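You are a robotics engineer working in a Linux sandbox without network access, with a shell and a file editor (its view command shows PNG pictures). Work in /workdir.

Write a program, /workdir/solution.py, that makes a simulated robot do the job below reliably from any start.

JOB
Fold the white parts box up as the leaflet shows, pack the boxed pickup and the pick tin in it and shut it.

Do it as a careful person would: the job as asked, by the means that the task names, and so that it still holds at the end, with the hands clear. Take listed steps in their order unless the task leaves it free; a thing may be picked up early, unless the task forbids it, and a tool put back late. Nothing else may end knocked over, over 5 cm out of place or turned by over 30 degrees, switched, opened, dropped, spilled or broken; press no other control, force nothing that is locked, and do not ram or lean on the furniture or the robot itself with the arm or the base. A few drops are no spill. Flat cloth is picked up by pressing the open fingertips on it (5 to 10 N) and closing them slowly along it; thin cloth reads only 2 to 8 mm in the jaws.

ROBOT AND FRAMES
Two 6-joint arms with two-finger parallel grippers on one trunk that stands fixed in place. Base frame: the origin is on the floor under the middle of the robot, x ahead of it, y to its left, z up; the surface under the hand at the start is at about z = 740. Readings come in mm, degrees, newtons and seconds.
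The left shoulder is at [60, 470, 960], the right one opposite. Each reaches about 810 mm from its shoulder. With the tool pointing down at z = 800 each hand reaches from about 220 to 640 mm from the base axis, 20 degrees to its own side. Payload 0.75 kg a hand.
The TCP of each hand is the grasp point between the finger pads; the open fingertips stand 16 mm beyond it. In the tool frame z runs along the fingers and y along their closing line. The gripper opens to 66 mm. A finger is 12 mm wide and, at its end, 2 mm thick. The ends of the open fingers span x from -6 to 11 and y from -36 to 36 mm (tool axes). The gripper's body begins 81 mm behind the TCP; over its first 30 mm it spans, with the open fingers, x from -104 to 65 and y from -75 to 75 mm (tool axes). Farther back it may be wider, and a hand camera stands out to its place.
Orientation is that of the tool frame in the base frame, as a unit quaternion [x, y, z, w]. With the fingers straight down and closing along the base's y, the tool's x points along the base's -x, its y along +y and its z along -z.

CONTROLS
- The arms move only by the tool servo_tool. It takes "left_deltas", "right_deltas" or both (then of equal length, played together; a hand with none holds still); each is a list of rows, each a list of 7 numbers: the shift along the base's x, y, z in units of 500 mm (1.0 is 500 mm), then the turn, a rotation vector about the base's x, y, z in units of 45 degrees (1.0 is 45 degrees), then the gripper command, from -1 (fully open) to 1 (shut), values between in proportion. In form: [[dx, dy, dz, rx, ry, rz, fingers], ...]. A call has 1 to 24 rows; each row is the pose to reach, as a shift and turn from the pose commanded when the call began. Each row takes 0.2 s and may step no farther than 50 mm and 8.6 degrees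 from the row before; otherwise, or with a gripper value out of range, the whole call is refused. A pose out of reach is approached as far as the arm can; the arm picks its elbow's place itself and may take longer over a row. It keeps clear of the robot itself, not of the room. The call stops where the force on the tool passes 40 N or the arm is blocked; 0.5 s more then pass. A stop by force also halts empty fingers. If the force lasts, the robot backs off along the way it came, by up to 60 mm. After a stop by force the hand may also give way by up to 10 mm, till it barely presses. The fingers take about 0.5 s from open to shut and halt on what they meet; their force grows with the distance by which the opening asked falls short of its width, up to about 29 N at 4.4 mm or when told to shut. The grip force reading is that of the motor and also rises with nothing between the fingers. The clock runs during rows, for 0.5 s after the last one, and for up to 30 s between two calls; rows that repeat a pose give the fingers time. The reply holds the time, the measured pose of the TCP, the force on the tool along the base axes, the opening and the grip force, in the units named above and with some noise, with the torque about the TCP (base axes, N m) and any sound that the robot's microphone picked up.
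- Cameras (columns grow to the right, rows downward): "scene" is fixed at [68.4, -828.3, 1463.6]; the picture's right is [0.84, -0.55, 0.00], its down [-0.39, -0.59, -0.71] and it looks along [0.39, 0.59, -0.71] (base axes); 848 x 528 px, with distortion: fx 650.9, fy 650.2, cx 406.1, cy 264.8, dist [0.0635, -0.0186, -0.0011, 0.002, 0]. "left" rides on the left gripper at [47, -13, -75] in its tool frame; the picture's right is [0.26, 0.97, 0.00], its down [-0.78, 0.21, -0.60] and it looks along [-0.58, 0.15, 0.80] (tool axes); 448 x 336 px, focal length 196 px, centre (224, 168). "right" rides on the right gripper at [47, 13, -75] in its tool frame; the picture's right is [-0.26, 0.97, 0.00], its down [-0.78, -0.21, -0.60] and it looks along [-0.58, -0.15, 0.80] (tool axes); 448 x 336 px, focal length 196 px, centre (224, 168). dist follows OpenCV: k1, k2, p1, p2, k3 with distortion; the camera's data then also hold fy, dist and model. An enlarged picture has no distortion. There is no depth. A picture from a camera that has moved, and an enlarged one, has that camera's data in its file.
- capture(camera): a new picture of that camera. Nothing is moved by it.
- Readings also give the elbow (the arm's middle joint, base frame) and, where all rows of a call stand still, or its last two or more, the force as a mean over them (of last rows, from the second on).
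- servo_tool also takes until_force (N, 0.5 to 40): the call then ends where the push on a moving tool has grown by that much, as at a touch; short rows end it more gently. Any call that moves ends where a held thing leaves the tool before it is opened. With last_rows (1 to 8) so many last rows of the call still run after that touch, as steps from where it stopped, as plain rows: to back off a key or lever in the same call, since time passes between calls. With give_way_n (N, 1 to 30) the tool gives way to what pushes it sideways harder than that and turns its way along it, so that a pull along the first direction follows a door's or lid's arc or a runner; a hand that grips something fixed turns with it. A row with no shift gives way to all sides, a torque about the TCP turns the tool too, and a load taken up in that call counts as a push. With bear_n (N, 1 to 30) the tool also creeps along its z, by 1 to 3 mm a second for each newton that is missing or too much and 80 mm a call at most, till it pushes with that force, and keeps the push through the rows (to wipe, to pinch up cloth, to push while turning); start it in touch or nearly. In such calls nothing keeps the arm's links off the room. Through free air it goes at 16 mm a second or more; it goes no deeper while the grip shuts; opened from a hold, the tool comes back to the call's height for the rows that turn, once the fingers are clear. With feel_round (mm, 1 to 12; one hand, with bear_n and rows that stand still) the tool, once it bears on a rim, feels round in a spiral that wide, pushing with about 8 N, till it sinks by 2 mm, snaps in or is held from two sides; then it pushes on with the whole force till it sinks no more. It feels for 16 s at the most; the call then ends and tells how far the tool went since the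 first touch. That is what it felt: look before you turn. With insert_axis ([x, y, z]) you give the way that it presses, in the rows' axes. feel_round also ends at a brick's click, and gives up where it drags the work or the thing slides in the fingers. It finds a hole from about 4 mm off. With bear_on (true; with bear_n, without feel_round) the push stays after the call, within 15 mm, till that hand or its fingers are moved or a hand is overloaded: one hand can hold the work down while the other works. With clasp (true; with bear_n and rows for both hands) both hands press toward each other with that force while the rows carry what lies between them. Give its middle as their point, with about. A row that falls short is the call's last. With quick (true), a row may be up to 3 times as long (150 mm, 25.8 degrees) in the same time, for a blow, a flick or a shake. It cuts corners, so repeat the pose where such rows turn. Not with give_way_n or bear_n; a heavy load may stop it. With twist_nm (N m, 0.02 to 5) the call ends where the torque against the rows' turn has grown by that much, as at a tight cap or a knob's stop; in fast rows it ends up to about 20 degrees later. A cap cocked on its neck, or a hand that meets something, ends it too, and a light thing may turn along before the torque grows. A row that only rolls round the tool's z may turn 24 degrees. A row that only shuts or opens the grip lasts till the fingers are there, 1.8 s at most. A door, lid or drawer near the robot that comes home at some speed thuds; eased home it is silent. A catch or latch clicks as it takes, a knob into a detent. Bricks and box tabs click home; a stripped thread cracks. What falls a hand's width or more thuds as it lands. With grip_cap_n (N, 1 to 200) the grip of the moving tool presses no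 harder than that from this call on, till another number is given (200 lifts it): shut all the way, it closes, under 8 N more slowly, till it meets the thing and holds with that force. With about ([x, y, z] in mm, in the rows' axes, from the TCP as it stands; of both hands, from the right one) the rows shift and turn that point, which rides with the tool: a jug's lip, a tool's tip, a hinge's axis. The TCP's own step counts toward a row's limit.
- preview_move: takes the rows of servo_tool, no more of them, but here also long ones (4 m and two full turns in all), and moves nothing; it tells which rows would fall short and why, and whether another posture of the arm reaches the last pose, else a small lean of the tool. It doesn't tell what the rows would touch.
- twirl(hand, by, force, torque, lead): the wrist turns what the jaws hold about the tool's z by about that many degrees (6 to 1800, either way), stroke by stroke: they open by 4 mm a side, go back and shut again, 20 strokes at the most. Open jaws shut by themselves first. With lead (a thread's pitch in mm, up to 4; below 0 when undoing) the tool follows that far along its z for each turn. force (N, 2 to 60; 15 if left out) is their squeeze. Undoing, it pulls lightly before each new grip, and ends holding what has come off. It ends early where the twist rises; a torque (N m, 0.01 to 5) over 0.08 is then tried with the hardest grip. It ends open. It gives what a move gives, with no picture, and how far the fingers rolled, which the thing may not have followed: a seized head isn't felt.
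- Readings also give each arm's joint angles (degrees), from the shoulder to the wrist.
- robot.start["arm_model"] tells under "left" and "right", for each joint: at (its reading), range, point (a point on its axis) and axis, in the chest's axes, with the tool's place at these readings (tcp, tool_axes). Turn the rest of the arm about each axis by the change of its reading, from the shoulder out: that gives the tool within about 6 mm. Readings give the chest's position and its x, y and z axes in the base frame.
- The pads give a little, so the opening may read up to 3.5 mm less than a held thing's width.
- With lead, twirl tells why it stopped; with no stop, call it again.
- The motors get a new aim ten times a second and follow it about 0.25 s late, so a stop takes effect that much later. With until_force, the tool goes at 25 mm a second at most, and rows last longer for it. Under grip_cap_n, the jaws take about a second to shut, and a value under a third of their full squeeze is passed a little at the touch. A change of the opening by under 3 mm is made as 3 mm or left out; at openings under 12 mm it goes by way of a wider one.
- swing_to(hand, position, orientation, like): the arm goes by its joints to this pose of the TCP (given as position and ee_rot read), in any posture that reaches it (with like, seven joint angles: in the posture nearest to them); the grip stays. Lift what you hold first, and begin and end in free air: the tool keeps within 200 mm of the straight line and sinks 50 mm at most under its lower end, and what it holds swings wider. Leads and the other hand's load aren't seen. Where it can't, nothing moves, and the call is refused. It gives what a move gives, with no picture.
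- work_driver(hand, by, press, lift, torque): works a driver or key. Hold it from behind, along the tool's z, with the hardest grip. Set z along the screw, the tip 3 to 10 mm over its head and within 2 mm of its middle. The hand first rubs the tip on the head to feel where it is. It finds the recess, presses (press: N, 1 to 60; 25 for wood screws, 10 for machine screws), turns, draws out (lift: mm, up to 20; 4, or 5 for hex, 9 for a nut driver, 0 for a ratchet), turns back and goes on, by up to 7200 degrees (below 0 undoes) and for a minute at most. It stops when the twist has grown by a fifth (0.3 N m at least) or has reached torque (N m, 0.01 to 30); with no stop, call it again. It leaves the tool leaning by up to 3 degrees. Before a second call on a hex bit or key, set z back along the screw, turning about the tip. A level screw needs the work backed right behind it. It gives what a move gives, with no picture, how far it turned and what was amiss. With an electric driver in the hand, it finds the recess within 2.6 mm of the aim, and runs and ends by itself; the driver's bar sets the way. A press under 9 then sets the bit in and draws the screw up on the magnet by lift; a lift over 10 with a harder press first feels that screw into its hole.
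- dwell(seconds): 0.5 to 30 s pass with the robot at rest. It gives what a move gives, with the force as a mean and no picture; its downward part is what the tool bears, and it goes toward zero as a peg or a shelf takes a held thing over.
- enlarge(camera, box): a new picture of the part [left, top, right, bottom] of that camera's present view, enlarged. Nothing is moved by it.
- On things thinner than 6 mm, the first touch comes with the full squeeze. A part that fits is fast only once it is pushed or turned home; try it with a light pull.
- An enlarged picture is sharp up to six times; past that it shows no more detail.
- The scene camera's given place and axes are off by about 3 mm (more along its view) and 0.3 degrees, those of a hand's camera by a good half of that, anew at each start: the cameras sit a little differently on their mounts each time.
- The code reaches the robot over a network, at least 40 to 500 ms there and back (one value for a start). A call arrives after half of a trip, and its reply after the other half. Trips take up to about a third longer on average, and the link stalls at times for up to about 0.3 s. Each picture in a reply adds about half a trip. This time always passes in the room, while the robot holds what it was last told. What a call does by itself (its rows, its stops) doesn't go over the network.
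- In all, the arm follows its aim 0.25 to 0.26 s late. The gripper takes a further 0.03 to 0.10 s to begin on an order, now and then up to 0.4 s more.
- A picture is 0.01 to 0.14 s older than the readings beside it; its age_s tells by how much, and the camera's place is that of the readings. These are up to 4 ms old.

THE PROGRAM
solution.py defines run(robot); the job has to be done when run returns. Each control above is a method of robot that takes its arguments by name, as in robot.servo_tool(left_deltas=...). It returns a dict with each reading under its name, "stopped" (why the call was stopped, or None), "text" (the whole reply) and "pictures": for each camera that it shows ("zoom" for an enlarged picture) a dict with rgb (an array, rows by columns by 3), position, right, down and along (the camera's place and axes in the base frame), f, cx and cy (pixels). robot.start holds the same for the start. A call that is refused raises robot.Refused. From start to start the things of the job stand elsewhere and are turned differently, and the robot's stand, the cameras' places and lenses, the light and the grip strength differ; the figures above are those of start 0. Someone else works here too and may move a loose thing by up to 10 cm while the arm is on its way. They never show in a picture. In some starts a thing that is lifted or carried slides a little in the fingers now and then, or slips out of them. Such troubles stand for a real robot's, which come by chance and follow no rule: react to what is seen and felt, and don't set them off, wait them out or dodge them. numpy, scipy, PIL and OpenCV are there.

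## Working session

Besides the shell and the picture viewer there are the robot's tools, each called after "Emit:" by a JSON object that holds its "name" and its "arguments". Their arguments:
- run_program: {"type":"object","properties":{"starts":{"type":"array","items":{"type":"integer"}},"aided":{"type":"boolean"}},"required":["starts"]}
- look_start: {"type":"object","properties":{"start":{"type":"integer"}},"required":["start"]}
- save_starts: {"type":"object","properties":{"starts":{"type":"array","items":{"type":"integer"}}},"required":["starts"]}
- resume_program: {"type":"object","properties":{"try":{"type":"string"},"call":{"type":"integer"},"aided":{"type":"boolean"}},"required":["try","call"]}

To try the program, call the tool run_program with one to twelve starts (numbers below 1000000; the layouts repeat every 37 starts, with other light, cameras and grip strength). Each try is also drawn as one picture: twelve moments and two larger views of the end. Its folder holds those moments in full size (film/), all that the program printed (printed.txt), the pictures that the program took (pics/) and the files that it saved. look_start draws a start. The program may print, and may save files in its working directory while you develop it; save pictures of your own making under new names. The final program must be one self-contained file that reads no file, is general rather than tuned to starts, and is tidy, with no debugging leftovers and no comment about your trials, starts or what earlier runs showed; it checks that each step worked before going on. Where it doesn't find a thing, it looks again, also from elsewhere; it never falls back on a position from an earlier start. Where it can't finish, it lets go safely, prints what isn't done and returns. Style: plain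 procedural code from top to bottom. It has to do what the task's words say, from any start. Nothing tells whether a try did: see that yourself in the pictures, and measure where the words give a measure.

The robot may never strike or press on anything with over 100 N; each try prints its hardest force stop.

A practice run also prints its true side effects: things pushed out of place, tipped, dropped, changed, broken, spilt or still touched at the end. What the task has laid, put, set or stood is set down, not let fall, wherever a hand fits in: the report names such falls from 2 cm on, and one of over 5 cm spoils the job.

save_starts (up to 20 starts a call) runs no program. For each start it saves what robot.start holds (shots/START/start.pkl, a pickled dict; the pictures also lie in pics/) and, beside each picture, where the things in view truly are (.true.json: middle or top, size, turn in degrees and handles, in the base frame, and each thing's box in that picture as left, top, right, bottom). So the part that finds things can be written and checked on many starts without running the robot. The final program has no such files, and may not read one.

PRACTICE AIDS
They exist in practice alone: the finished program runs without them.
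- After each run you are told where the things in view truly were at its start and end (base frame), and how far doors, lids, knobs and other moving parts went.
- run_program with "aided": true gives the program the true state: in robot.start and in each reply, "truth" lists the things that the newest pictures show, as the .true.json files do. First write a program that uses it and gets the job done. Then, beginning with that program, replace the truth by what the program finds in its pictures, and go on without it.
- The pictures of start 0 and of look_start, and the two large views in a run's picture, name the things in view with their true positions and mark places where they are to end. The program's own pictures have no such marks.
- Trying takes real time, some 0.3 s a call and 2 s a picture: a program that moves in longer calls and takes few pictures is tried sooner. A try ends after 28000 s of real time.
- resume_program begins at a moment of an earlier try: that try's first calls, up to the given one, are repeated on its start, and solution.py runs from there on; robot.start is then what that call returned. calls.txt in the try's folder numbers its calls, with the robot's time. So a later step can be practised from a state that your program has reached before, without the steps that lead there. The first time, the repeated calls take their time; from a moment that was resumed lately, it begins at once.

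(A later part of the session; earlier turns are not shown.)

```bash
cd /workdir; cat src/f_fold.py
```

```text
# ---------------------------------------------------------------- sliding the blank

MIDDLE, HALF_DIAGONAL = np.array([0., -70., 0.]), 272.      # of the flat blank


def grip_for(hand, spots, shift, spin):
    """The margin and the hold with which a hand best slides the blank by one of some spots."""
    return easiest(hand, holds(hand, spots), lambda option: [
        (point, option[1], tip_of(), 0) for point in (option[0], turn(0, 0, spin) @ option[0] + shift)])


def drag(grips, shift, spin, force):
    """Press closed fingertips on the blank and shift and turn it, in its own frame; False if they are stopped."""
    log('  slide', MEAN[:3], shift, spin, {hand: (round(grip[0]), grip[1] and grip[1][0]) for hand, grip in grips.items()})  # DEV
    count, plans = int(max(2, (np.linalg.norm(shift) + 4 * abs(spin)) / 8)), {}
    if min(margin for margin, _ in grips.values()) < 0:
        raise Failed('no hand can slide the box')
    for hand, (_, hold) in grips.items():
        touch_down(hand, *hold, lowest_tip(hold[1]), 0, force)
    for hand, (_, (point, R)) in grips.items():
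        path = [turn(0, 0, part * spin) @ point + part * shift for part in np.linspace(0, 1, count + 1)]
        plans[hand] = [step_at(hand, b, R, lowest_tip(R), 0, force * (.45 * unit(b - a) - UP)) for a, b in zip(path, path[1:])]
        plans[hand].append(step_at(hand, path[-1], R, lowest_tip(R), 0, -force * UP))
    done = play(plans)
    for hand in grips: rep('  slid', hand)  # DEV
    lift_off(*grips)
    if done:
        MEAN[PLACE] += turn(0, 0, MEAN[2]) @ shift + [0, 0, spin]
    return done


def slide(goal, force):
    """Slide the blank toward a place (x, y, turn); turning takes both hands."""
    shift, spin = np.r_[goal[:2] - MEAN[:2], 0] @ turn(0, 0, MEAN[2]), np.clip(goal[2] - MEAN[2], -35, 35)
    front = [(0, 110), (0, 165), (55, 110), (55, 165)] if angle('front') + angle('top') < 2 else []
    empty = not any(packed(item) for item in PLACES)
    grips = {'left': grip_for('left', front + [(0, 20), (35, 20)] * empty, shift, spin),
             'right': grip_for('right', [(0, -210), (0, -160), (35, -210)], shift, spin)}
    if abs(spin) < 2.5 or min(margin for margin, _ in grips.values()) < 3:
        spin, floor = 0., [(0, -20), (35, -20)] * empty
        grips = {'right': grip_for('right', floor + [(0, -160), (0, -210)], shift, spin)}
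        if grips['right'][0] < 3:
            grips = {'left': grip_for('left', floor + front, shift, spin)}
    return drag(grips, shift, spin, force)


def turning_point():
    """A point with room for the blank all round it; its ends may pass under the robot's plate."""
    things = covered_by(NOW['overview'], [item_corners(item, PLACES[item]) for item in PLACES], 3)
    blocked = things | (NOW['room'] < 0) & (PLAN[..., 0] > NOW['edge'] + 25)
    room = np.minimum(distance_from(blocked), np.linalg.norm(PLAN[..., :2], axis=2) - ROBOT_POST) - HALF_DIAGONAL
    handy = (PLAN[..., 0] > max(290, NOW['edge'] + 90)) & (np.abs(PLAN[..., 1]) < 240)
    score = np.where(handy, np.minimum(room, 25) - np.linalg.norm(PLAN[..., :2] - [400, 0], axis=2) / 20, -np.inf)
    cell = np.unravel_index(score.argmax(), score.shape)
    log('  pivot', PLAN[cell], room[cell])  # DEV
    if room[cell] < -10:
        raise Failed('there is no room to turn the box round')
    return PLAN[cell]


def turn_round():
    """Turn a flat blank whose lid lies to the left, stroke by stroke, with a hand on either side of its middle."""
    spots = [(u, v) for u in (-55, 0, 55) for v in range(-260, 170, 35)]
    spots += [(u, v) for u in (-112, 112) for v in (-110, -50, 0, 50)]
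    for _ in range(14):
        if abs(MEAN[2]) < 20:
            return
        away = in_box(turning_point()) - MIDDLE
        spin = np.clip(-MEAN[2], -32, 32) * (np.linalg.norm(away) < 25)
        shift, grips = away + MIDDLE - turn(0, 0, spin) @ MIDDLE, {}
        for hand in HANDS:
            best = MIDDLE + [20, 120 * np.sign(SHOULDER[hand][1]), 0] @ turn(0, 0, MEAN[2] + spin / 2)
            grips[hand] = grip_for(hand, sorted(spots, key=lambda spot: np.linalg.norm(spot - best[:2]))[:4], shift, spin)
        drag(grips, shift, spin, 9)
        park(*HANDS)
        find_blank()
    raise Failed('the box does not turn round')


def work_x(panel=''):
    """The floor's x for work on a panel: well on the bench, and for the far ones well off the leaflet."""
    room = NOW['leaflet'][cells([(540, y) for y in range(-280, 80, 20)])].min() if panel.startswith('far') else 99
    return max(392 - np.clip(50 - room, 0, 36), NOW['edge'] + 98)


def bring_to(y, panel=''):
    """Slide the blank, square to the bench, to where a panel is in reach."""
    goal = np.array([work_x(panel), y, 0])
    if not panel.startswith('far') and NOW['leaflet'][cells(in_box(np.vstack(panel_corners())) + goal)].min() < 5:
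        goal[1] = max(y, FRONT_WORK)
    along = np.mean(PANELS[panel][3], 0)[1] if panel.startswith('near') else 0
    force, anew = 9., NOW.pop('retrying', False)
    for attempt in range(8):
        miss = MEAN[PLACE] - goal
        too_near = miss[0] - along * sin(miss[2]) < -12
        if (np.abs(miss) < [12, 20, 6]).all() and not too_near and (attempt or not anew):
            return
        let_go()
        inside = {item: in_box(PLACES[item][[0, 1, 3]]) for item in PLACES if packed(item)}
        if not slide(goal + [6 * (too_near and along != 0), 0, 0], force):
            force = max(4, force - 3)
        park(*HANDS)
        find_blank()
        for item, spot in inside.items():
            PLACES[item][:2] = MEAN[:2] + (turn(0, 0, MEAN[2]) @ spot)[:2]
    raise Failed('the box does not slide to its place')


# ---------------------------------------------------------------- folding with one hand
# One fingertip presses on the card inside a crease. The other takes the panel by its cut edge,
# and the hand rolls about the first. Card springs back to about 0.6 of a fold, so it takes a
# few bites, and the last one folds the panel far over.

PINCHES = {     # crease: a point on it, the way out from it, the panel's width, the hand's dip toward its edge
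    'far side': ((86.5, -15), (1, 0), 51.7, 4.), 'near side': ((-86.5, -15), (-1, 0), 51.7, 3.6),
    'far wing': ((82.5, -222), (1, 0), 44., 2.8), 'near wing': ((-82.5, -222), (-1, 0), 44., 2.8),
    'flap': ((0, -287), (0, -1), 44.7, 2.8), 'top': ((0, 132.5), (0, 1), 56.8, 3.2)}


def bite(hand, crease, fold, overfold, attempt):
    """Roll up a panel that stands at the angle fold, a high one to overfold; gives where it should come to rest.
    The hand dips toward the edge of a panel that still lies flat, and differently at each attempt."""
    hinge, out, width, dip = PINCHES[crease]
    out = np.r_[out, 0.]
    reach, depth = width * cos(fold) + HALF_CARD * sin(fold), max(0, width * sin(fold) - 3)
    spare = 5 if fold < 55 else 9
    inset = np.clip(FULL - spare - reach, 5, 12 if fold < 10 else 45)
    most = min(42, np.degrees(np.arctan2(27, inset)))
    anchor = np.r_[hinge, 2 * HALF_CARD] - inset * out
    gap = min(FULL, inset + reach + spare)

    def sticking(roll):
        """The panel's angle while its edge stays on the finger where it was taken."""
        return roll + np.degrees(np.arcsin(min(.95, (depth + inset * sin(roll)) / width)))

    def span(roll, fold):
        """The opening at which the outer finger holds the panel at an angle."""
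        if fold - roll < 90:
            return width * cos(fold - roll) + HALF_CARD * sin(fold - roll) + inset * cos(roll) - 3 * sin(roll)
        return (HALF_CARD + inset * sin(fold) + 3.3 * cos(fold)) / sin(fold - roll)

    def pose(option, roll, gap):
        finger, sideways = option
        tip = tip_of(gap, finger) + [6 * finger * np.sign(sideways), 0, 0]
        return anchor, leaning(out, finger, -roll, sideways), tip, gap

    def steps(stages, squeeze):
        return {hand: [step_at(hand, *pose(option, roll, gap)[:3], max(0, gap - squeeze), (roll / 14 - 17) * UP)
                       for roll, gap in stages]}

    rolling = [(roll, span(roll, sticking(roll))) for roll in np.linspace(0, most, 18)]
    while -width * cos(overfold) > inset - 2 + (width * sin(overfold) - HALF_CARD) * sin(most) / cos(most):
        overfold -= 1
    closing = [(most, gap) for gap in np.linspace(rolling[-1][1], span(most, overfold), 9)[1:]] if fold > 32 else []
    option = choose(hand, SIDEWAYS, lambda option: [pose(option, *stage) for stage in [(0, gap)] + rolling[5::4] + closing[-1:]],
                    least=-4 * (crease == 'near wing'))
    tilt = np.interp(fold, [2, 10], [-dip + (0, .8, -.7)[attempt % 3], 0])
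    touch_down(hand, *pose(option, tilt, gap), 17)
    rep(f'bite {crease} {fold:.0f}', hand, pose(option, 0, gap)[2])  # DEV
    if not closing:
        play(steps([(tilt, inset + reach)], FULL), grip_cap_n=10.5)
        log(f'  gripped {opening(hand)} expected {inset + reach:.1f}')  # DEV
        play(steps(rolling if fold < 12 else rolling[1::2], FULL))
    elif play(steps([(0, inset + reach)] + rolling[1::2], 2), grip_cap_n=10):
        play(steps(closing, 2), grip_cap_n=18)
    rep(f'done inset {inset:.0f}', hand, pose(option, 0, opening(hand))[2])  # DEV
    tip = pose(option, 0, FULL)[2]
    for _ in range(3):
        gap = min(FULL, opening(hand) + 2)
        anchor, R = tool_in_box(hand, pose(option, 0, gap)[2])
        plan = [step_at(hand, anchor, R, pose(option, 0, gap)[2], gap, -5 * UP)
                for gap in np.linspace(gap, FULL, 2 + int((FULL - gap) / 7))[1:]]
        plan = line(hand, anchor + 3 * UP, R, tip, FULL, after=plan + plan[-1:])
        away = above(hand, anchor - 45 * R[:, 2] + 45 * UP, R, tip, 0)
        if play({hand: line(hand, away, R, tip, FULL, pace=20, after=plan)}):
            break
    return max(fold, .6 * (overfold if closing else sticking(most)) - 6)


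def fold_up(hand, crease, goal, overfold, y):
    """Bite after bite, till the panel rests at the goal's angle or higher."""
    for attempt in itertools.count():
        if angle(crease) >= goal:
            return
        if attempt == 10:
            raise Failed(f'the {crease} does not stay up')
        bring_to(y, crease)
        fold = angle(crease)
        rest = bite(hand, crease, fold, overfold, attempt)
        ears = {ear: (-26, angle(ear), 4) for ear in carried_by(crease)[1:] if rest > 60}
        measure(hand, **{crease: (max(fold - 15, -2), rest, min(rest + 14, 97))}, **ears)


def curl_inner_wall():
    """Two bites bend the inner wall up far enough for a fingertip to get under it."""
    for attempt in range(5):
        fold = angle('top') + angle('inner')
        if fold >= 13:
            return
        bring_to(FRONT_WORK)
        bite('left', 'top', fold, 100, attempt)
        expect(FOLD['top'], 4 if fold < 4 else 9, .5)
        measure('left', inner=(-10, angle('top'), 30))
    raise Failed('the inner wall does not come up')


# ---------------------------------------------------------------- folding with both hands

def press_side(hand, side, overfold):
    """Closed fingertips press a standing side wall far over, so that it springs back to upright; gives how far."""
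    s = 1 if side == 'far' else -1
    inward = np.array([-s, 0, 0.])

    def pose(R, fold, force):
        along, across = sin(fold) * UP - cos(fold) * inward, sin(fold) * inward + cos(fold) * UP
        return np.array([s * 86.5, -15, HALF_CARD]) + 43 * along - HALF_CARD * across, R, tip_of(), 0, force * across

    start = min(52, angle(side + ' side') - 18)
    options = [(abs(lean) / 3 + abs(back) / 3, turn(lean, 0, 0) @ turn(0, back, 0) @ turn(0, 0, yaw) @ DOWN)
               for lean in (0, 12, 24) for back in (0, -12) for yaw in (90, -90)]
    R = choose(hand, options, lambda R: [pose(R, fold, 0)[:4] for fold in (start, 170)])
    fly(hand, *pose(R, start, 0)[:4], check=True)
    play({hand: through(hand, [pose(R, *stage) for stage in ((70, 0), (90, .5), (110, 1.5), (130, 2.5), (145, 4))])})
    for force in range(5, 27, 2):
        free = play({hand: through(hand, [pose(R, overfold + 2, force)])})
        u, _, z = tool_in_box(hand, tip_of())[0]
        fold = 183 - np.degrees(np.arctan2(z - HALF_CARD, 86.5 - abs(u)))
        if force > 12: rep(f'press {side} {force} {fold:.1f}', hand)  # DEV
        if not free or fold > overfold - .7:
            break
    play({hand: through(hand, [pose(R, *stage) for stage in ((150, 2), (130, 1), (110, 0), (90, 0), (65, 0))])})
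    play({hand: rise(hand, 95)})
    measure(hand, **{side + ' side': (68, 89, 98)}, **{f'{side} {end} ear': (-44, -26, 0) for end in ('front', 'back')})
    return fold


def fold_ear(hand, side, end):
    """Low down, the outer finger sweeps an ear in; then the inner one pinches it flat to the side wall."""
    s, e = (1 if side == 'far' else -1), (1 if end == 'front' else -1)
    inward, onward = np.array([-s, 0, 0.]), np.array([0, e, 0.])
    ear = f'{side} {end} ear'

    def pose(option, outer, fold, gap, force=0.):
        """One finger's corner on the ear's outer face; the inner one has the other outside the wall."""
        finger, lean = option
        along, across = sin(fold) * inward + cos(fold) * onward, cos(fold) * inward - sin(fold) * onward
        point = np.array([s * 86.5, e * 79, 9.5 + 15 * sin(lean)]) + 44 * along - HALF_CARD * across
        gap += 0 if outer else 44 * sin(fold)
        R = leaning(inward, finger, -4 if outer else 4, s * e * lean)
        tip = tip_of(gap, finger if outer else -finger) - [6 * np.sign(onward @ R[:, 0]), 0, 0]
        return point, R, tip, gap, force * across

    sweep = [(True, min(angle(ear), -28) - 24, 44), (True, 0, 36, .5)] + [(True, fold, 30, 1.2) for fold in range(20, 101, 20)]
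    sweep += [(True, fold, 30) for fold in (80, 55, 30)]
    pinch = [(False, max(angle(ear), 50) - 25, 17)] + [(False, fold, 9, 1) for fold in (60, 80, 100)]
    pinch += [(False, 120, 6), (False, 140, 4), (False, 158, 2), (False, 175, 0), (False, 176, 0), (False, 177, 0)]
    pinch += [(False, 150, 8), (False, 120, 12), (False, 95, 14), (False, 70, 15)]
    stroke = sweep if angle(ear) < 42 else pinch
    options = [(abs(lean - 20) / 2, (finger, lean)) for finger in (1, -1) for lean in (12, 20, 28)]
    option = choose(hand, options, lambda option: [pose(option, *stage)[:4] for stage in stroke[::3]])
    fly(hand, *pose(option, *stroke[0])[:4], height=80, check=True)
    for first in range(1, len(stroke), 3):
        for _ in range(2):
            if play({hand: through(hand, [pose(option, *stage) for stage in stroke[first:first + 3]])}, grip_cap_n=15):
                break
            if first > 6:
                break
        rep(ear, hand, pose(option, *stroke[first:first + 3][-1])[2])  # DEV
    play({hand: rise(hand, 95)})
    wall = {side + ' side': (78, angle(side + ' side'), 94)}
    measure(hand, **wall, **{ear: (-36, 53, 70) if stroke is sweep else (30, 95, 104)})


def on_inner_wall(option, folds, along, force=0., off=0., low=14.):
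    """One fingertip on the inner wall's outer face, some way along from its crease; the other backs the front wall, low down."""
    finger, sideways = option
    frames = panel_frames(np.r_[folds, np.zeros(11)])
    axes, shift = frames['inner']
    point = axes @ [0, 139.5 + along, -HALF_CARD] + shift + off * FRONTWARD
    across, up = 83.1 - point[1], point[2] - low
    if sum(folds) < 165:
        lean, gap = np.interp(folds[0], [0, 60], [42, 55]), np.interp(folds[0], [15, 75], [0, FULL])
    else:
        lean, gap = np.clip(np.degrees(np.arctan2(up, across)), 0, 55), min(FULL, np.hypot(up, across))
    return point, leaning(FRONTWARD, finger, lean, sideways), tip_of(gap, finger), gap, force * axes[:, 2]


def on_front_wall(option, fold, force=0., off=0.):
    """The lower fingertip on the front wall's outer face, with the upper one well over the inner wall."""
    finger, sideways = option
    axes, shift = frames_with(front=fold)['front']
    point = axes @ [0, 81.6 + 36, -HALF_CARD] + shift + off * FRONTWARD
    return point, leaning(FRONTWARD, finger, 55, sideways), tip_of(FULL, -finger), FULL, force * axes[:, 2]


def stroke_front(hand, stages, folds=()):
    """Push the front wall through some folds, if any, then the inner wall through some stages."""
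    def poses(option):
        return [on_front_wall(option, *fold) for fold in folds] + [on_inner_wall(option, *stage) for stage in stages]

    option = choose(hand, SIDEWAYS, lambda option: [pose[:4] for pose in poses(option)[::3]],
                    frames_with(front=90, top=90, inner=90))
    fly(hand, *poses(option)[0][:4], check=True)
    follow(hand, poses(option)[1:], grip_cap_n=200)
    return option


def raise_front(hand):
    """A fingertip under the curled inner wall raises the front wall, far enough for it to stay half up."""
    front, top, inner = now = angle('front'), angle('top'), angle('inner')
    stages = [(now, 36, 0, 32), (now, 36, .5, 8)]
    stages += [((fold, top + 9, inner + 14), 36, 1.5) for fold in (15, 30, 45, 60, 74, 86) if fold > front]
    stroke_front(hand, stages + [((fold, top + 3, inner + 4), 36) for fold in (58, 28)])
    play({hand: rise(hand, 140)})
    expect(FOLD['top'], top + 5, 2)
    measure(hand, front=(front, 44, 60), inner=(inner - 8, inner + 3, inner + 20))


def break_wall_top(hand):
    """Clamp the inner wall and the narrow top together and bend them over, so that the top's crease gives.
    It would else stay stiff and leave all the fold to its neighbour."""
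    def pose(option, front, top, inner, gap, along=3.):
        finger, sideways = option
        frames = frames_with(front=front, top=top, inner=inner)
        axes, shift = frames['top' if along < 7 else 'inner']
        R = leaning(FRONTWARD, finger, 90 - front - top - inner, sideways)
        return axes @ [0, 132.5 + along, 0] + shift, R, tip_of() + [6 * finger * np.sign(sideways), 0, 0], gap, NO_PUSH

    front, top, inner = now = angle('front'), angle('top'), angle('inner')
    bent = [(40, fold, 0, 0) for fold in (35, 50) if fold > top + inner] + [(35, 65, 0, 0), (30, 80, 0, 0)]
    stages = [(*now, 56, 75), (*now, 46, 30), (*now, 30), (front, top + inner, 0, 0)] + bent
    stages += [(38, 55, 0, 0), (42, 40, 4, 0), (42, 38, 8, 44), (42, 38, 8, 56, 75)]
    option = choose(hand, SIDEWAYS, lambda option: [pose(option, *stage)[:4] for stage in stages])
    fly(hand, *pose(option, *stages[0])[:4], height=130)
    follow(hand, [pose(option, *stage) for stage in stages[1:]], grip_cap_n=200)
    expect(FOLD['inner'], min(inner, 12), 3)
    measure(hand, front=(25, 42, 56), top=(0, 40, 56))


def pinch_front(hand, finger, sideways):
    """Close the double wall. The hand rocks as it squeezes, to lift the tabs, which would else wedge on the floor."""
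    height = tool_in_box(hand, tip_of(opening(hand), finger))[0][2]

    def rock(lean, gap):
        point = np.array([0, 83.1 - max(gap, min(opening(hand), gap + 12), 8) / 2, height])
        play({hand: line(hand, point, leaning(FRONTWARD, finger, lean, sideways), tip_of(), gap, least=4)})
        fine(f'pinch {lean}')  # DEV

    for lean, gap in ((-2, 28), (2, 20), (6, 12), (6, 0), (0, 0)):
        rock(lean, gap)
    for _ in range(4):
        if opening(hand) > 9.5:
            for lean in (-6, 0, 7, 0):
                rock(lean, 0)
    return height


def roll_front(hand):
    """Roll the inner wall over the ears, pinch the double wall and drag its tabs into their slots; False if it does not close."""
    front, top, inner = now = angle('front'), angle('top'), angle('inner')
    if top + inner < 75:
        folds, stages = [], [(now, 22, 0, 25), (now, 22, .5, 5)]
        stages += [((fold, top + 5, inner + 5), 22, 1.5) for fold in (62, 76) if fold > front]
        stages += [((86, max(top + 5, 42), 32), 22, 2), ((87, 60, 32), 23, 3), ((87, 78, 32), 26, 3), ((88, 86, 38), 34, 2)]
    else:
        folds = [(40, 0, 36), (40, 0), (55, 1), (72, 2), (90, 3.5)]
        stages = [((90, 50, 38), 32, 0, 0, 32), ((90, 64, 48), 36, .5, 0, 28), ((90, 74, 50), 40, 1, 0, 20)]
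    finger, sideways = stroke_front(hand, stages + [((90, 84, 52), 43), ((90, 86, 64), 43)], folds)
    point, R = np.array([0, 78.5, pinch_front(hand, finger, sideways)]), leaning(FRONTWARD, finger, 0, sideways)
    closed = 6 < opening(hand) < 11
    if closed:
        for down, force, squeeze in ((0, 8, 18), (2, 14, 18), (4, 16, 14), (6, 14, 10)):
            play({hand: line(hand, point - down * UP, R, tip_of(), 0, -force * UP, least=5)}, grip_cap_n=squeeze)
            fine('drag')  # DEV
        play({hand: line(hand, point - 6 * UP, R, tip_of(), 30, -6 * UP, least=3)})
    else:
        play({hand: line(hand, point, R, tip_of(), 56, least=5)})
    play({hand: rise(hand, 95)})
    fine('up')  # DEV
    return closed


def lock_front(hand):
    """Press the top of the double wall square over each tab; True if both have clicked into their slots."""
    for u in (47, -47):
        point = np.array([u, 76.5, 55.])
        R = choose(hand, postures(hand, point, (-90, 90)), lambda R: [(point, R, tip_of(), 0)])
        touch_down(hand, point, R, lowest_tip(R), 0, 3)
        for force in (12, 20, 25, 25):
            if not play({hand: line(hand, point, R, lowest_tip(R), 0, -force * UP, least=5)}):
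                break
        fine('lock')  # DEV
        lift_off(hand)
    return NOW['clicks'] >= 2
```

```bash
cd /workdir; cat src/a_base.py src/d_move.py
```

```text
"""Fold the white parts box, pack the boxed pickup and the pick tin in it, and shut it.

The blank is followed as a set of hinged panels, fitted to its edges in the pictures; the same fit
gives the errors of the arms and cameras. Each crease is folded far over, so that it springs back to
where it is needed, and is measured before the next. The steps are listed in STEPS, at the end.
Units are mm, degrees and newtons.
"""
import contextlib
import itertools

import cv2
import numpy as np
from scipy.optimize import least_squares
from scipy.spatial.transform import Rotation

HANDS = ('left', 'right')
UP = np.array([0., 0., 1.])
BENCH = 740.
NOW = {}    # the robot, its last readings and what is known about the room


class Failed(Exception):
    """A step did not work and cannot be made good."""


def unit(v):
    v = np.asarray(v, float)
    return v / np.linalg.norm(v)


def turn(*degrees):
    """Rotation matrix of a rotation vector in degrees."""
    return cv2.Rodrigues(np.radians(np.array(degrees, float).ravel()))[0]


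def turn_of(R):
    """Rotation vector of a rotation matrix, in degrees."""
    return Rotation.from_matrix(R).as_rotvec(degrees=True)


def sin(degrees):
    return np.sin(np.radians(degrees))


def cos(degrees):
    return np.cos(np.radians(degrees))


# ---------------------------------------------------------------- the arms' geometry

SHOULDER = {'left': np.array([60., 470, 960]), 'right': np.array([60., -470, 960])}
JOINT_LOW = np.array([-175., -104, 2, -175, -105, -175])
JOINT_HIGH = np.array([175., 70, 178, 175, 126, 175])
FLANGE = np.array([[0., 0, 1], [0, 1, 0], [-1, 0, 0]])
UPPER_ARM, FOREARM, HAND_LENGTH = np.array([60., 0, 300]), 300., 199.8


def forward(hand, q):
    """TCP position and axes at joint angles q, then each joint's axis and a point on it."""
    waist = turn(0, 0, q[0])
    fore = waist @ turn(0, q[1] + q[2] - 90, 0)
    rolled = fore @ turn(q[3], 0, 0)
    palm = rolled @ turn(0, q[4], 0)
    shoulder = SHOULDER[hand]
    elbow = shoulder + waist @ turn(0, q[1], 0) @ UPPER_ARM
    wrist = elbow + FOREARM * fore[:, 0]
    axes = np.array([UP, waist[:, 1], waist[:, 1], fore[:, 0], rolled[:, 1], palm[:, 0]])
    points = np.array([shoulder, shoulder, elbow, wrist, wrist, wrist])
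    return wrist + HAND_LENGTH * palm[:, 0], palm @ turn(q[5], 0, 0) @ FLANGE, axes, points


def inverse(hand, p, R):
    """Joint angles for a TCP pose, elbow up and wrist bent down; None if it is too far."""
    w = p - HAND_LENGTH * R[:, 2] - SHOULDER[hand]
    d, a = np.linalg.norm(w), np.linalg.norm(UPPER_ARM)
    if d >= a + FOREARM:
        return None
    rise = np.arcsin(w[2] / d)
    upper = rise + np.arccos((a * a + d * d - FOREARM ** 2) / (2 * a * d)) + np.arctan2(UPPER_ARM[0], UPPER_ARM[2])
    lower = rise - np.arccos((FOREARM ** 2 + d * d - a * a) / (2 * FOREARM * d))
    q = np.degrees([np.arctan2(w[1], w[0]), np.pi / 2 - upper, upper - lower])
    M = (turn(0, 0, q[0]) @ turn(0, q[1] + q[2] - 90, 0)).T @ R @ FLANGE.T
    wrist = [np.arctan2(M[1, 0], -M[2, 0]), np.arccos(np.clip(M[0, 0], -1, 1)), np.arctan2(M[0, 1], M[0, 2])]
    return np.r_[q, np.degrees(wrist)]


def read_pose(reply, hand):
    return np.array(reply[hand + '_position'], float), Rotation.from_quat(reply[hand + '_ee_rot']).as_matrix()


# ---------------------------------------------------------------- the blank's geometry
# Box frame: origin on the bench under the floor's middle, u across the blank, v toward the
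# front wall, z up. Panel: parent, point on the crease, its axis, outline, which edges are cut.

HALF_CARD = 1.5


def make_panels():
    panels = {'floor': (None, None, None, [(86.5, -81.6), (86.5, 81.6), (-86.5, 81.6), (-86.5, -81.6)], [])}
    for name, parent, v, half, cuts in (
            ('front', 'floor', 81.6, [(88, 81.6), (88, 132.5)], [0, 2]),
            ('top', 'front', 132.5, [(88, 132.5), (84, 139.5)], []),
            ('inner', 'top', 139.5, [(84, 139.5), (81, 189.3)], [0, 2]),
            ('back', 'floor', -81.6, [(87, -81.6), (87, -134)], [0, 2]),
            ('lid', 'back', -134, [(82.5, -134), (82.5, -287)], []),
            ('flap', 'lid', -287, [(77.7, -288.5), (66, -331.7)], [0, 1, 2])):
        panels[name] = (parent, (0, v), (np.sign(v), 0), half + [(-a, b) for a, b in half[::-1]], cuts)
    for side, s in (('far', 1), ('near', -1)):
        wall = [(86.5, -79), (138.2, -79), (138.2, 79), (86.5, 79)]
        ear = [(136.3, 79), (136.3, 118.7), (126.7, 138.6), (90, 138.6), (90, 79)]
        wing = [(82.5, -139), (91, -142), (99, -148), (108, -157), (126.5, -188), (126.5, -265), (82.5, -281.5)]
        panels[side + ' side'] = ('floor', (s * 86.5, 0), (0, -s), [(s * u, v) for u, v in wall], [1])
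        for end, e in (('front', 1), ('back', -1)):
            outline = [(s * u, e * v) for u, v in ear]
            panels[f'{side} {end} ear'] = (side + ' side', (0, e * 79), (e, 0), outline, [0, 1, 2, 3])
        panels[side + ' wing'] = ('lid', (s * 82.5, 0), (0, -s), [(s * u, v) for u, v in wing], range(6))
    return panels


PANELS = make_panels()
CREASES = list(PANELS)[1:]


def half_planes(outline):
    """Outward normals of a convex outline's sides, and their distances from the origin."""
    poly = np.array(outline, float)
    normal = (np.roll(poly, -1, 0) - poly)[:, ::-1] * [1, -1]
    normal *= (np.sign(((poly - poly.mean(0)) * normal).sum(1)) / np.linalg.norm(normal, axis=1))[:, None]
    return normal, (poly * normal).sum(1)


OUTLINES = {name: half_planes(panel[3]) for name, panel in PANELS.items()}


def make_edge_points():
    """Points along the flat blank's cut edges and creases: panel, the panel beyond, place, tangent, outward normal."""
    lines = [(name, name, poly[c], poly[(c + 1) % len(poly)]) for name, (_, _, _, poly, cuts) in PANELS.items() for c in cuts]
    for s in (1, -1):
        lines += [('floor', 'floor', (s * 29.3, 73), (s * 66.3, 73)), ('inner', 'inner', (0, 189.3), (s * 30.3, 189.3)),
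                  ('inner', 'inner', (s * 30.3, 192.3), (s * 64.3, 192.3)),
                  ('inner', 'inner', (s * 64.3, 189.3), (s * 81, 189.3))]
    for name in CREASES:
        parent, point, axis, poly, _ = PANELS[name]
        ends = sorted(poly, key=lambda corner: abs(np.subtract(corner, point) @ axis[::-1]))[:2]
        lines += [(name, parent, *ends), (parent, name, *ends)]
    points = []
    for name, beyond, a, b in lines:
        a, b, inside = np.r_[a, 0.], np.r_[b, 0.], np.r_[np.mean(PANELS[name][3], 0), 0]
        length, along = np.linalg.norm(b - a), unit(b - a)
        out = np.cross(along, UP) * np.sign(np.cross(along, UP) @ (a - inside))
        for d in np.linspace(2.5, length - 2.5, max(2, int(length / 4))):
            points.append((name, beyond, a + d * along + .8 * out * (name != beyond), along, out))
    return [np.array(column) for column in zip(*points)]


EDGE_PANEL, EDGE_BEYOND, EDGE_PLACE, EDGE_ALONG, EDGE_OUT = make_edge_points()
EDGES_OF = {name: np.nonzero(EDGE_PANEL == name)[0] for name in PANELS}
EDGES_TO = {name: np.nonzero(EDGE_BEYOND == name)[0] for name in PANELS}
EDGE_CUT = EDGE_PANEL == EDGE_BEYOND


def panel_frames(angles):
    """For each panel, the rotation and shift that take its flat places to the box frame."""
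    frames = {'floor': (np.eye(3), HALF_CARD * UP)}
    for name, angle in zip(CREASES, angles):
        parent, point, axis, _, _ = PANELS[name]
        R, point = turn(axis[0] * angle, axis[1] * angle, 0), np.r_[point, 0]
        above, shift = frames[parent]
        frames[name] = (above @ R, shift + above @ (point - R @ point))
    return frames


# ---------------------------------------------------------------- moving the soft arms
# Each joint is a spring with dry friction. A plan is a list of true joint angles, joint torques
# to bear on the work and openings; the command leads the plan by what spring and friction take.

STIFFNESS = np.radians([64, 240, 227, 20, 37, 10])     # N m a degree
DOWN = turn(0, 180, 0)
FULL = 66.
NO_PUSH = np.zeros(3)
ARMS = {}


def joints(hand):
    """True joint angles by the last readings."""
    return inverse(hand, *read_pose(NOW['reply'], hand)) + MEAN[ERRORS[hand][:6]]


def opening(hand):
    return NOW['reply'][hand + '_gripper_width']


def tip_of(gap=0, finger=0):
    """Tool coordinates of the inner edge of one fingertip (+1 or -1), or of the middle (0)."""
    return np.array([2.5, finger * gap / 2, 16])


def tool_in_box(hand, tip):
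    """Where a point of the tool is, and the tool's axes, in the box frame."""
    (p, R), (origin, axes) = forward(hand, joints(hand))[:2], box_pose()
    return (p + R @ tip - origin) @ axes, axes.T @ R


def sag_and_friction(hand, q, torque):
    """Degrees that the joints hang back under the arm's weight, and that their friction takes."""
    points = forward(hand, q)[3]
    elbow, wrist = (points[2:4] - SHOULDER[hand]) @ [cos(q[0]), sin(q[0]), 0]
    weight = np.array([0, .016 * wrist, .012 * (wrist - elbow), 0, 0, 0])
    load = np.abs(weight - torque) * [0, 1, 1, 0, 0, 0]
    return weight * .12, np.array([.09, .12, .1, .1, .2, .2]) + .1 * load


def adopt(hand):
    """Go on from where the arm is."""
    ARMS[hand].update(q=joints(hand), torque=np.zeros(6), way=np.zeros(6))


def settle(hand):
    """At the start and after a stop, the robot's own command is what keeps the arm where it is."""
    q = inverse(hand, *read_pose(NOW['reply'], hand))
    ARMS[hand]['command'] = forward(hand, q - sag_and_friction(hand, q, 0)[0] - ARMS[hand]['sag'])[:2]
    adopt(hand)


def solve(hand, point, R, tip):
    """Joint angles that put a point of the tool at a point of the box frame; None if there are none."""
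    origin, axes = box_pose()
    q = inverse(hand, origin + axes @ (point - R @ tip), axes @ R)
    return q if q is not None and (q > JOINT_LOW).all() and (q < JOINT_HIGH).all() else None


def step_at(hand, point, R, tip, gap, push=NO_PUSH, twist=NO_PUSH):
    """One step of a plan; push (N) and twist (N m) are what the tool puts on the work there."""
    q = solve(hand, np.asarray(point, float), R, tip)
    if q is None:
        raise Failed(f'the {hand} hand cannot reach its work')
    p, tool, joint_axes, points = forward(hand, q)
    axes = box_pose()[1]
    torque = np.cross(joint_axes, p + tool @ tip - points) @ (axes @ push) / 1000 + joint_axes @ (axes @ twist)
    return q, torque, gap


def line(hand, point, R, tip, gap, push=NO_PUSH, pace=10., after=None, least=1):
    """Plan a straight move of a point of the tool, at pace mm a row."""
    q, torque, _ = after[-1] if after else (ARMS[hand]['q'], ARMS[hand]['torque'], None)
    (p, R0), (origin, axes) = forward(hand, q)[:2], box_pose()
    start, R0 = (p + R0 @ tip - origin) @ axes, axes.T @ R0
    spin = turn_of(R @ R0.T)
    last = step_at(hand, point, R, tip, gap, np.asarray(push, float))
    count = int(np.ceil(max(1, least, np.linalg.norm(point - start) / pace, np.linalg.norm(spin) / 6,
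                            np.abs((last[1] - torque) / STIFFNESS).max() / 1.5)))
    plan = list(after or [])
    for part in np.arange(1, count + 1) / count:
        q = step_at(hand, start + part * (point - start), turn(part * spin) @ R0, tip, gap)[0]
        plan.append((q, torque + part * (last[1] - torque), gap))
    return plan


def through(hand, poses, pace=7.):
    """Plan a move through poses (point, R, tip, gap, push), with the opening changing evenly on the way."""
    plan, before = [], ARMS[hand]['gap']
    for point, R, tip, gap, push in poses:
        done = len(plan)
        plan = line(hand, point, R, tip, gap, push, pace=pace, after=plan, least=abs(gap - before) / pace)
        gaps = np.linspace(before, gap, len(plan) - done + 1)[1:]
        plan[done:], before = [(q, torque, gap) for (q, torque, _), gap in zip(plan[done:], gaps)], gap
    return plan


def arc(hand, goal, gap, after=None):
    """Plan a move by the joints through free air."""
    q = after[-1][0] if after else ARMS[hand]['q']
    count = int(np.ceil(max(1, np.abs((goal - q) / [4, 4, 5, 7, 7, 7]).max())))
    return list(after or []) + [(q + part * (goal - q), np.zeros(6), gap) for part in np.arange(1, count + 1) / count]


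def rows_of(hand, plan):
    """Commanded poses for a plan, in small enough steps; the quicker fingers get theirs a row later."""
    arm, rows = ARMS[hand], []
    p0, R0 = arm['command']
    for q, torque, gap in plan:
        arm['way'] = np.clip(arm['way'] + (q - arm['q'] + (torque - arm['torque']) / STIFFNESS) / .15, -1, 1)
        sag, friction = sag_and_friction(hand, q, torque)
        lead = torque / STIFFNESS + friction * arm['way'] - sag - arm['sag']
        p, R = forward(hand, q - MEAN[ERRORS[hand][:6]] + lead)[:2]
        spin = turn_of(R @ R0.T)
        count = int(max(np.linalg.norm(p - p0) / 49, np.linalg.norm(spin) / 8.5)) + 1
        rows += [(p0 + part * (p - p0), turn(part * spin) @ R0, arm['gap']) for part in np.arange(1, count + 1) / count]
        p0, R0 = p, R
        arm.update(q=q, torque=torque, gap=gap)
    return rows + [(p0, R0, arm['gap'])]


def send(**call):
    """One call to the arms; False if it is refused or stopped, or falls short."""
    try:
        NOW['reply'] = reply = NOW['robot'].servo_tool(**call)
    except NOW['robot'].Refused:
        log('   REFUSED')  # DEV
        return False
    note(reply)  # DEV
    NOW['clicks'] += reply['text'].count('click')
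    return not reply['stopped'] and 'out of reach' not in reply['text']


def play(plans, **limits):
    """Play the hands' plans together; False if the robot stopped them."""
    rows = {hand: rows_of(hand, plan) for hand, plan in plans.items()}
    count = max(map(len, rows.values()))
    for first in range(0, count, 24):
        deltas = {}
        for hand, own in rows.items():
            p0, R0 = ARMS[hand]['command']
            part = (own + own[-1:] * count)[first:min(first + 24, count)]
            deltas[hand + '_deltas'] = [[*map(float, (p - p0) / 500), *map(float, turn_of(R @ R0.T) / 45),
                                         float(np.clip(1 - 2 * gap / FULL, -1, 1))] for p, R, gap in part]
            ARMS[hand]['command'] = part[-1][:2]
        if not send(**deltas, **limits):
            for hand in rows:
                settle(hand)
            return False
    return True


def follow(hand, poses, pace=7., **limits):
    """Move through poses one call at a time, going on where a panel slips off a finger."""
    slipped = False
    for pose in poses:
        for _ in range(3):
            if play({hand: through(hand, [pose], pace)}, **limits):
                if slipped:
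                    learn_sag(hand)
                slipped = False
                break
            if 'left the tool' not in str(NOW['reply']['stopped']):
                raise Failed(f'the {hand} hand was stopped')
            slipped = True
        rep('    .', hand, pose[2])  # DEV


def learn_sag(hand):
    """In free air, put the miss of the last move down to the arm's sag."""
    arm = ARMS[hand]
    miss = joints(hand) - arm['q']
    if np.abs(miss + arm['sag']).max() > 5:
        arm['sag'] = np.zeros(6)
        settle(hand)
    else:
        arm.update(sag=arm['sag'] + miss, q=arm['q'] + miss)


def start_up(robot):
    NOW.update(robot=robot, reply=robot.start, mount={}, clicks=0, tucked=False)
    NOW.update(edge=ROBOT_PLATE[0], leaflet=np.full(PLAN.shape[:2], 999.))
    MEAN[PLACE] = 400, -100, 0      # only the viewpoint from which the search reckons the blank's outline
    for hand in HANDS:
        (p, R), (eye, axes) = read_pose(robot.start, hand), camera_axes(robot.start['pictures'][hand])
        NOW['mount'][hand] = ((eye - p) @ R, R.T @ axes)
        ARMS[hand] = dict(sag=np.zeros(6), gap=opening(hand))
        settle(hand)
    NOW['overview'] = prepare(robot.start['pictures']['scene'], 'scene')
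```

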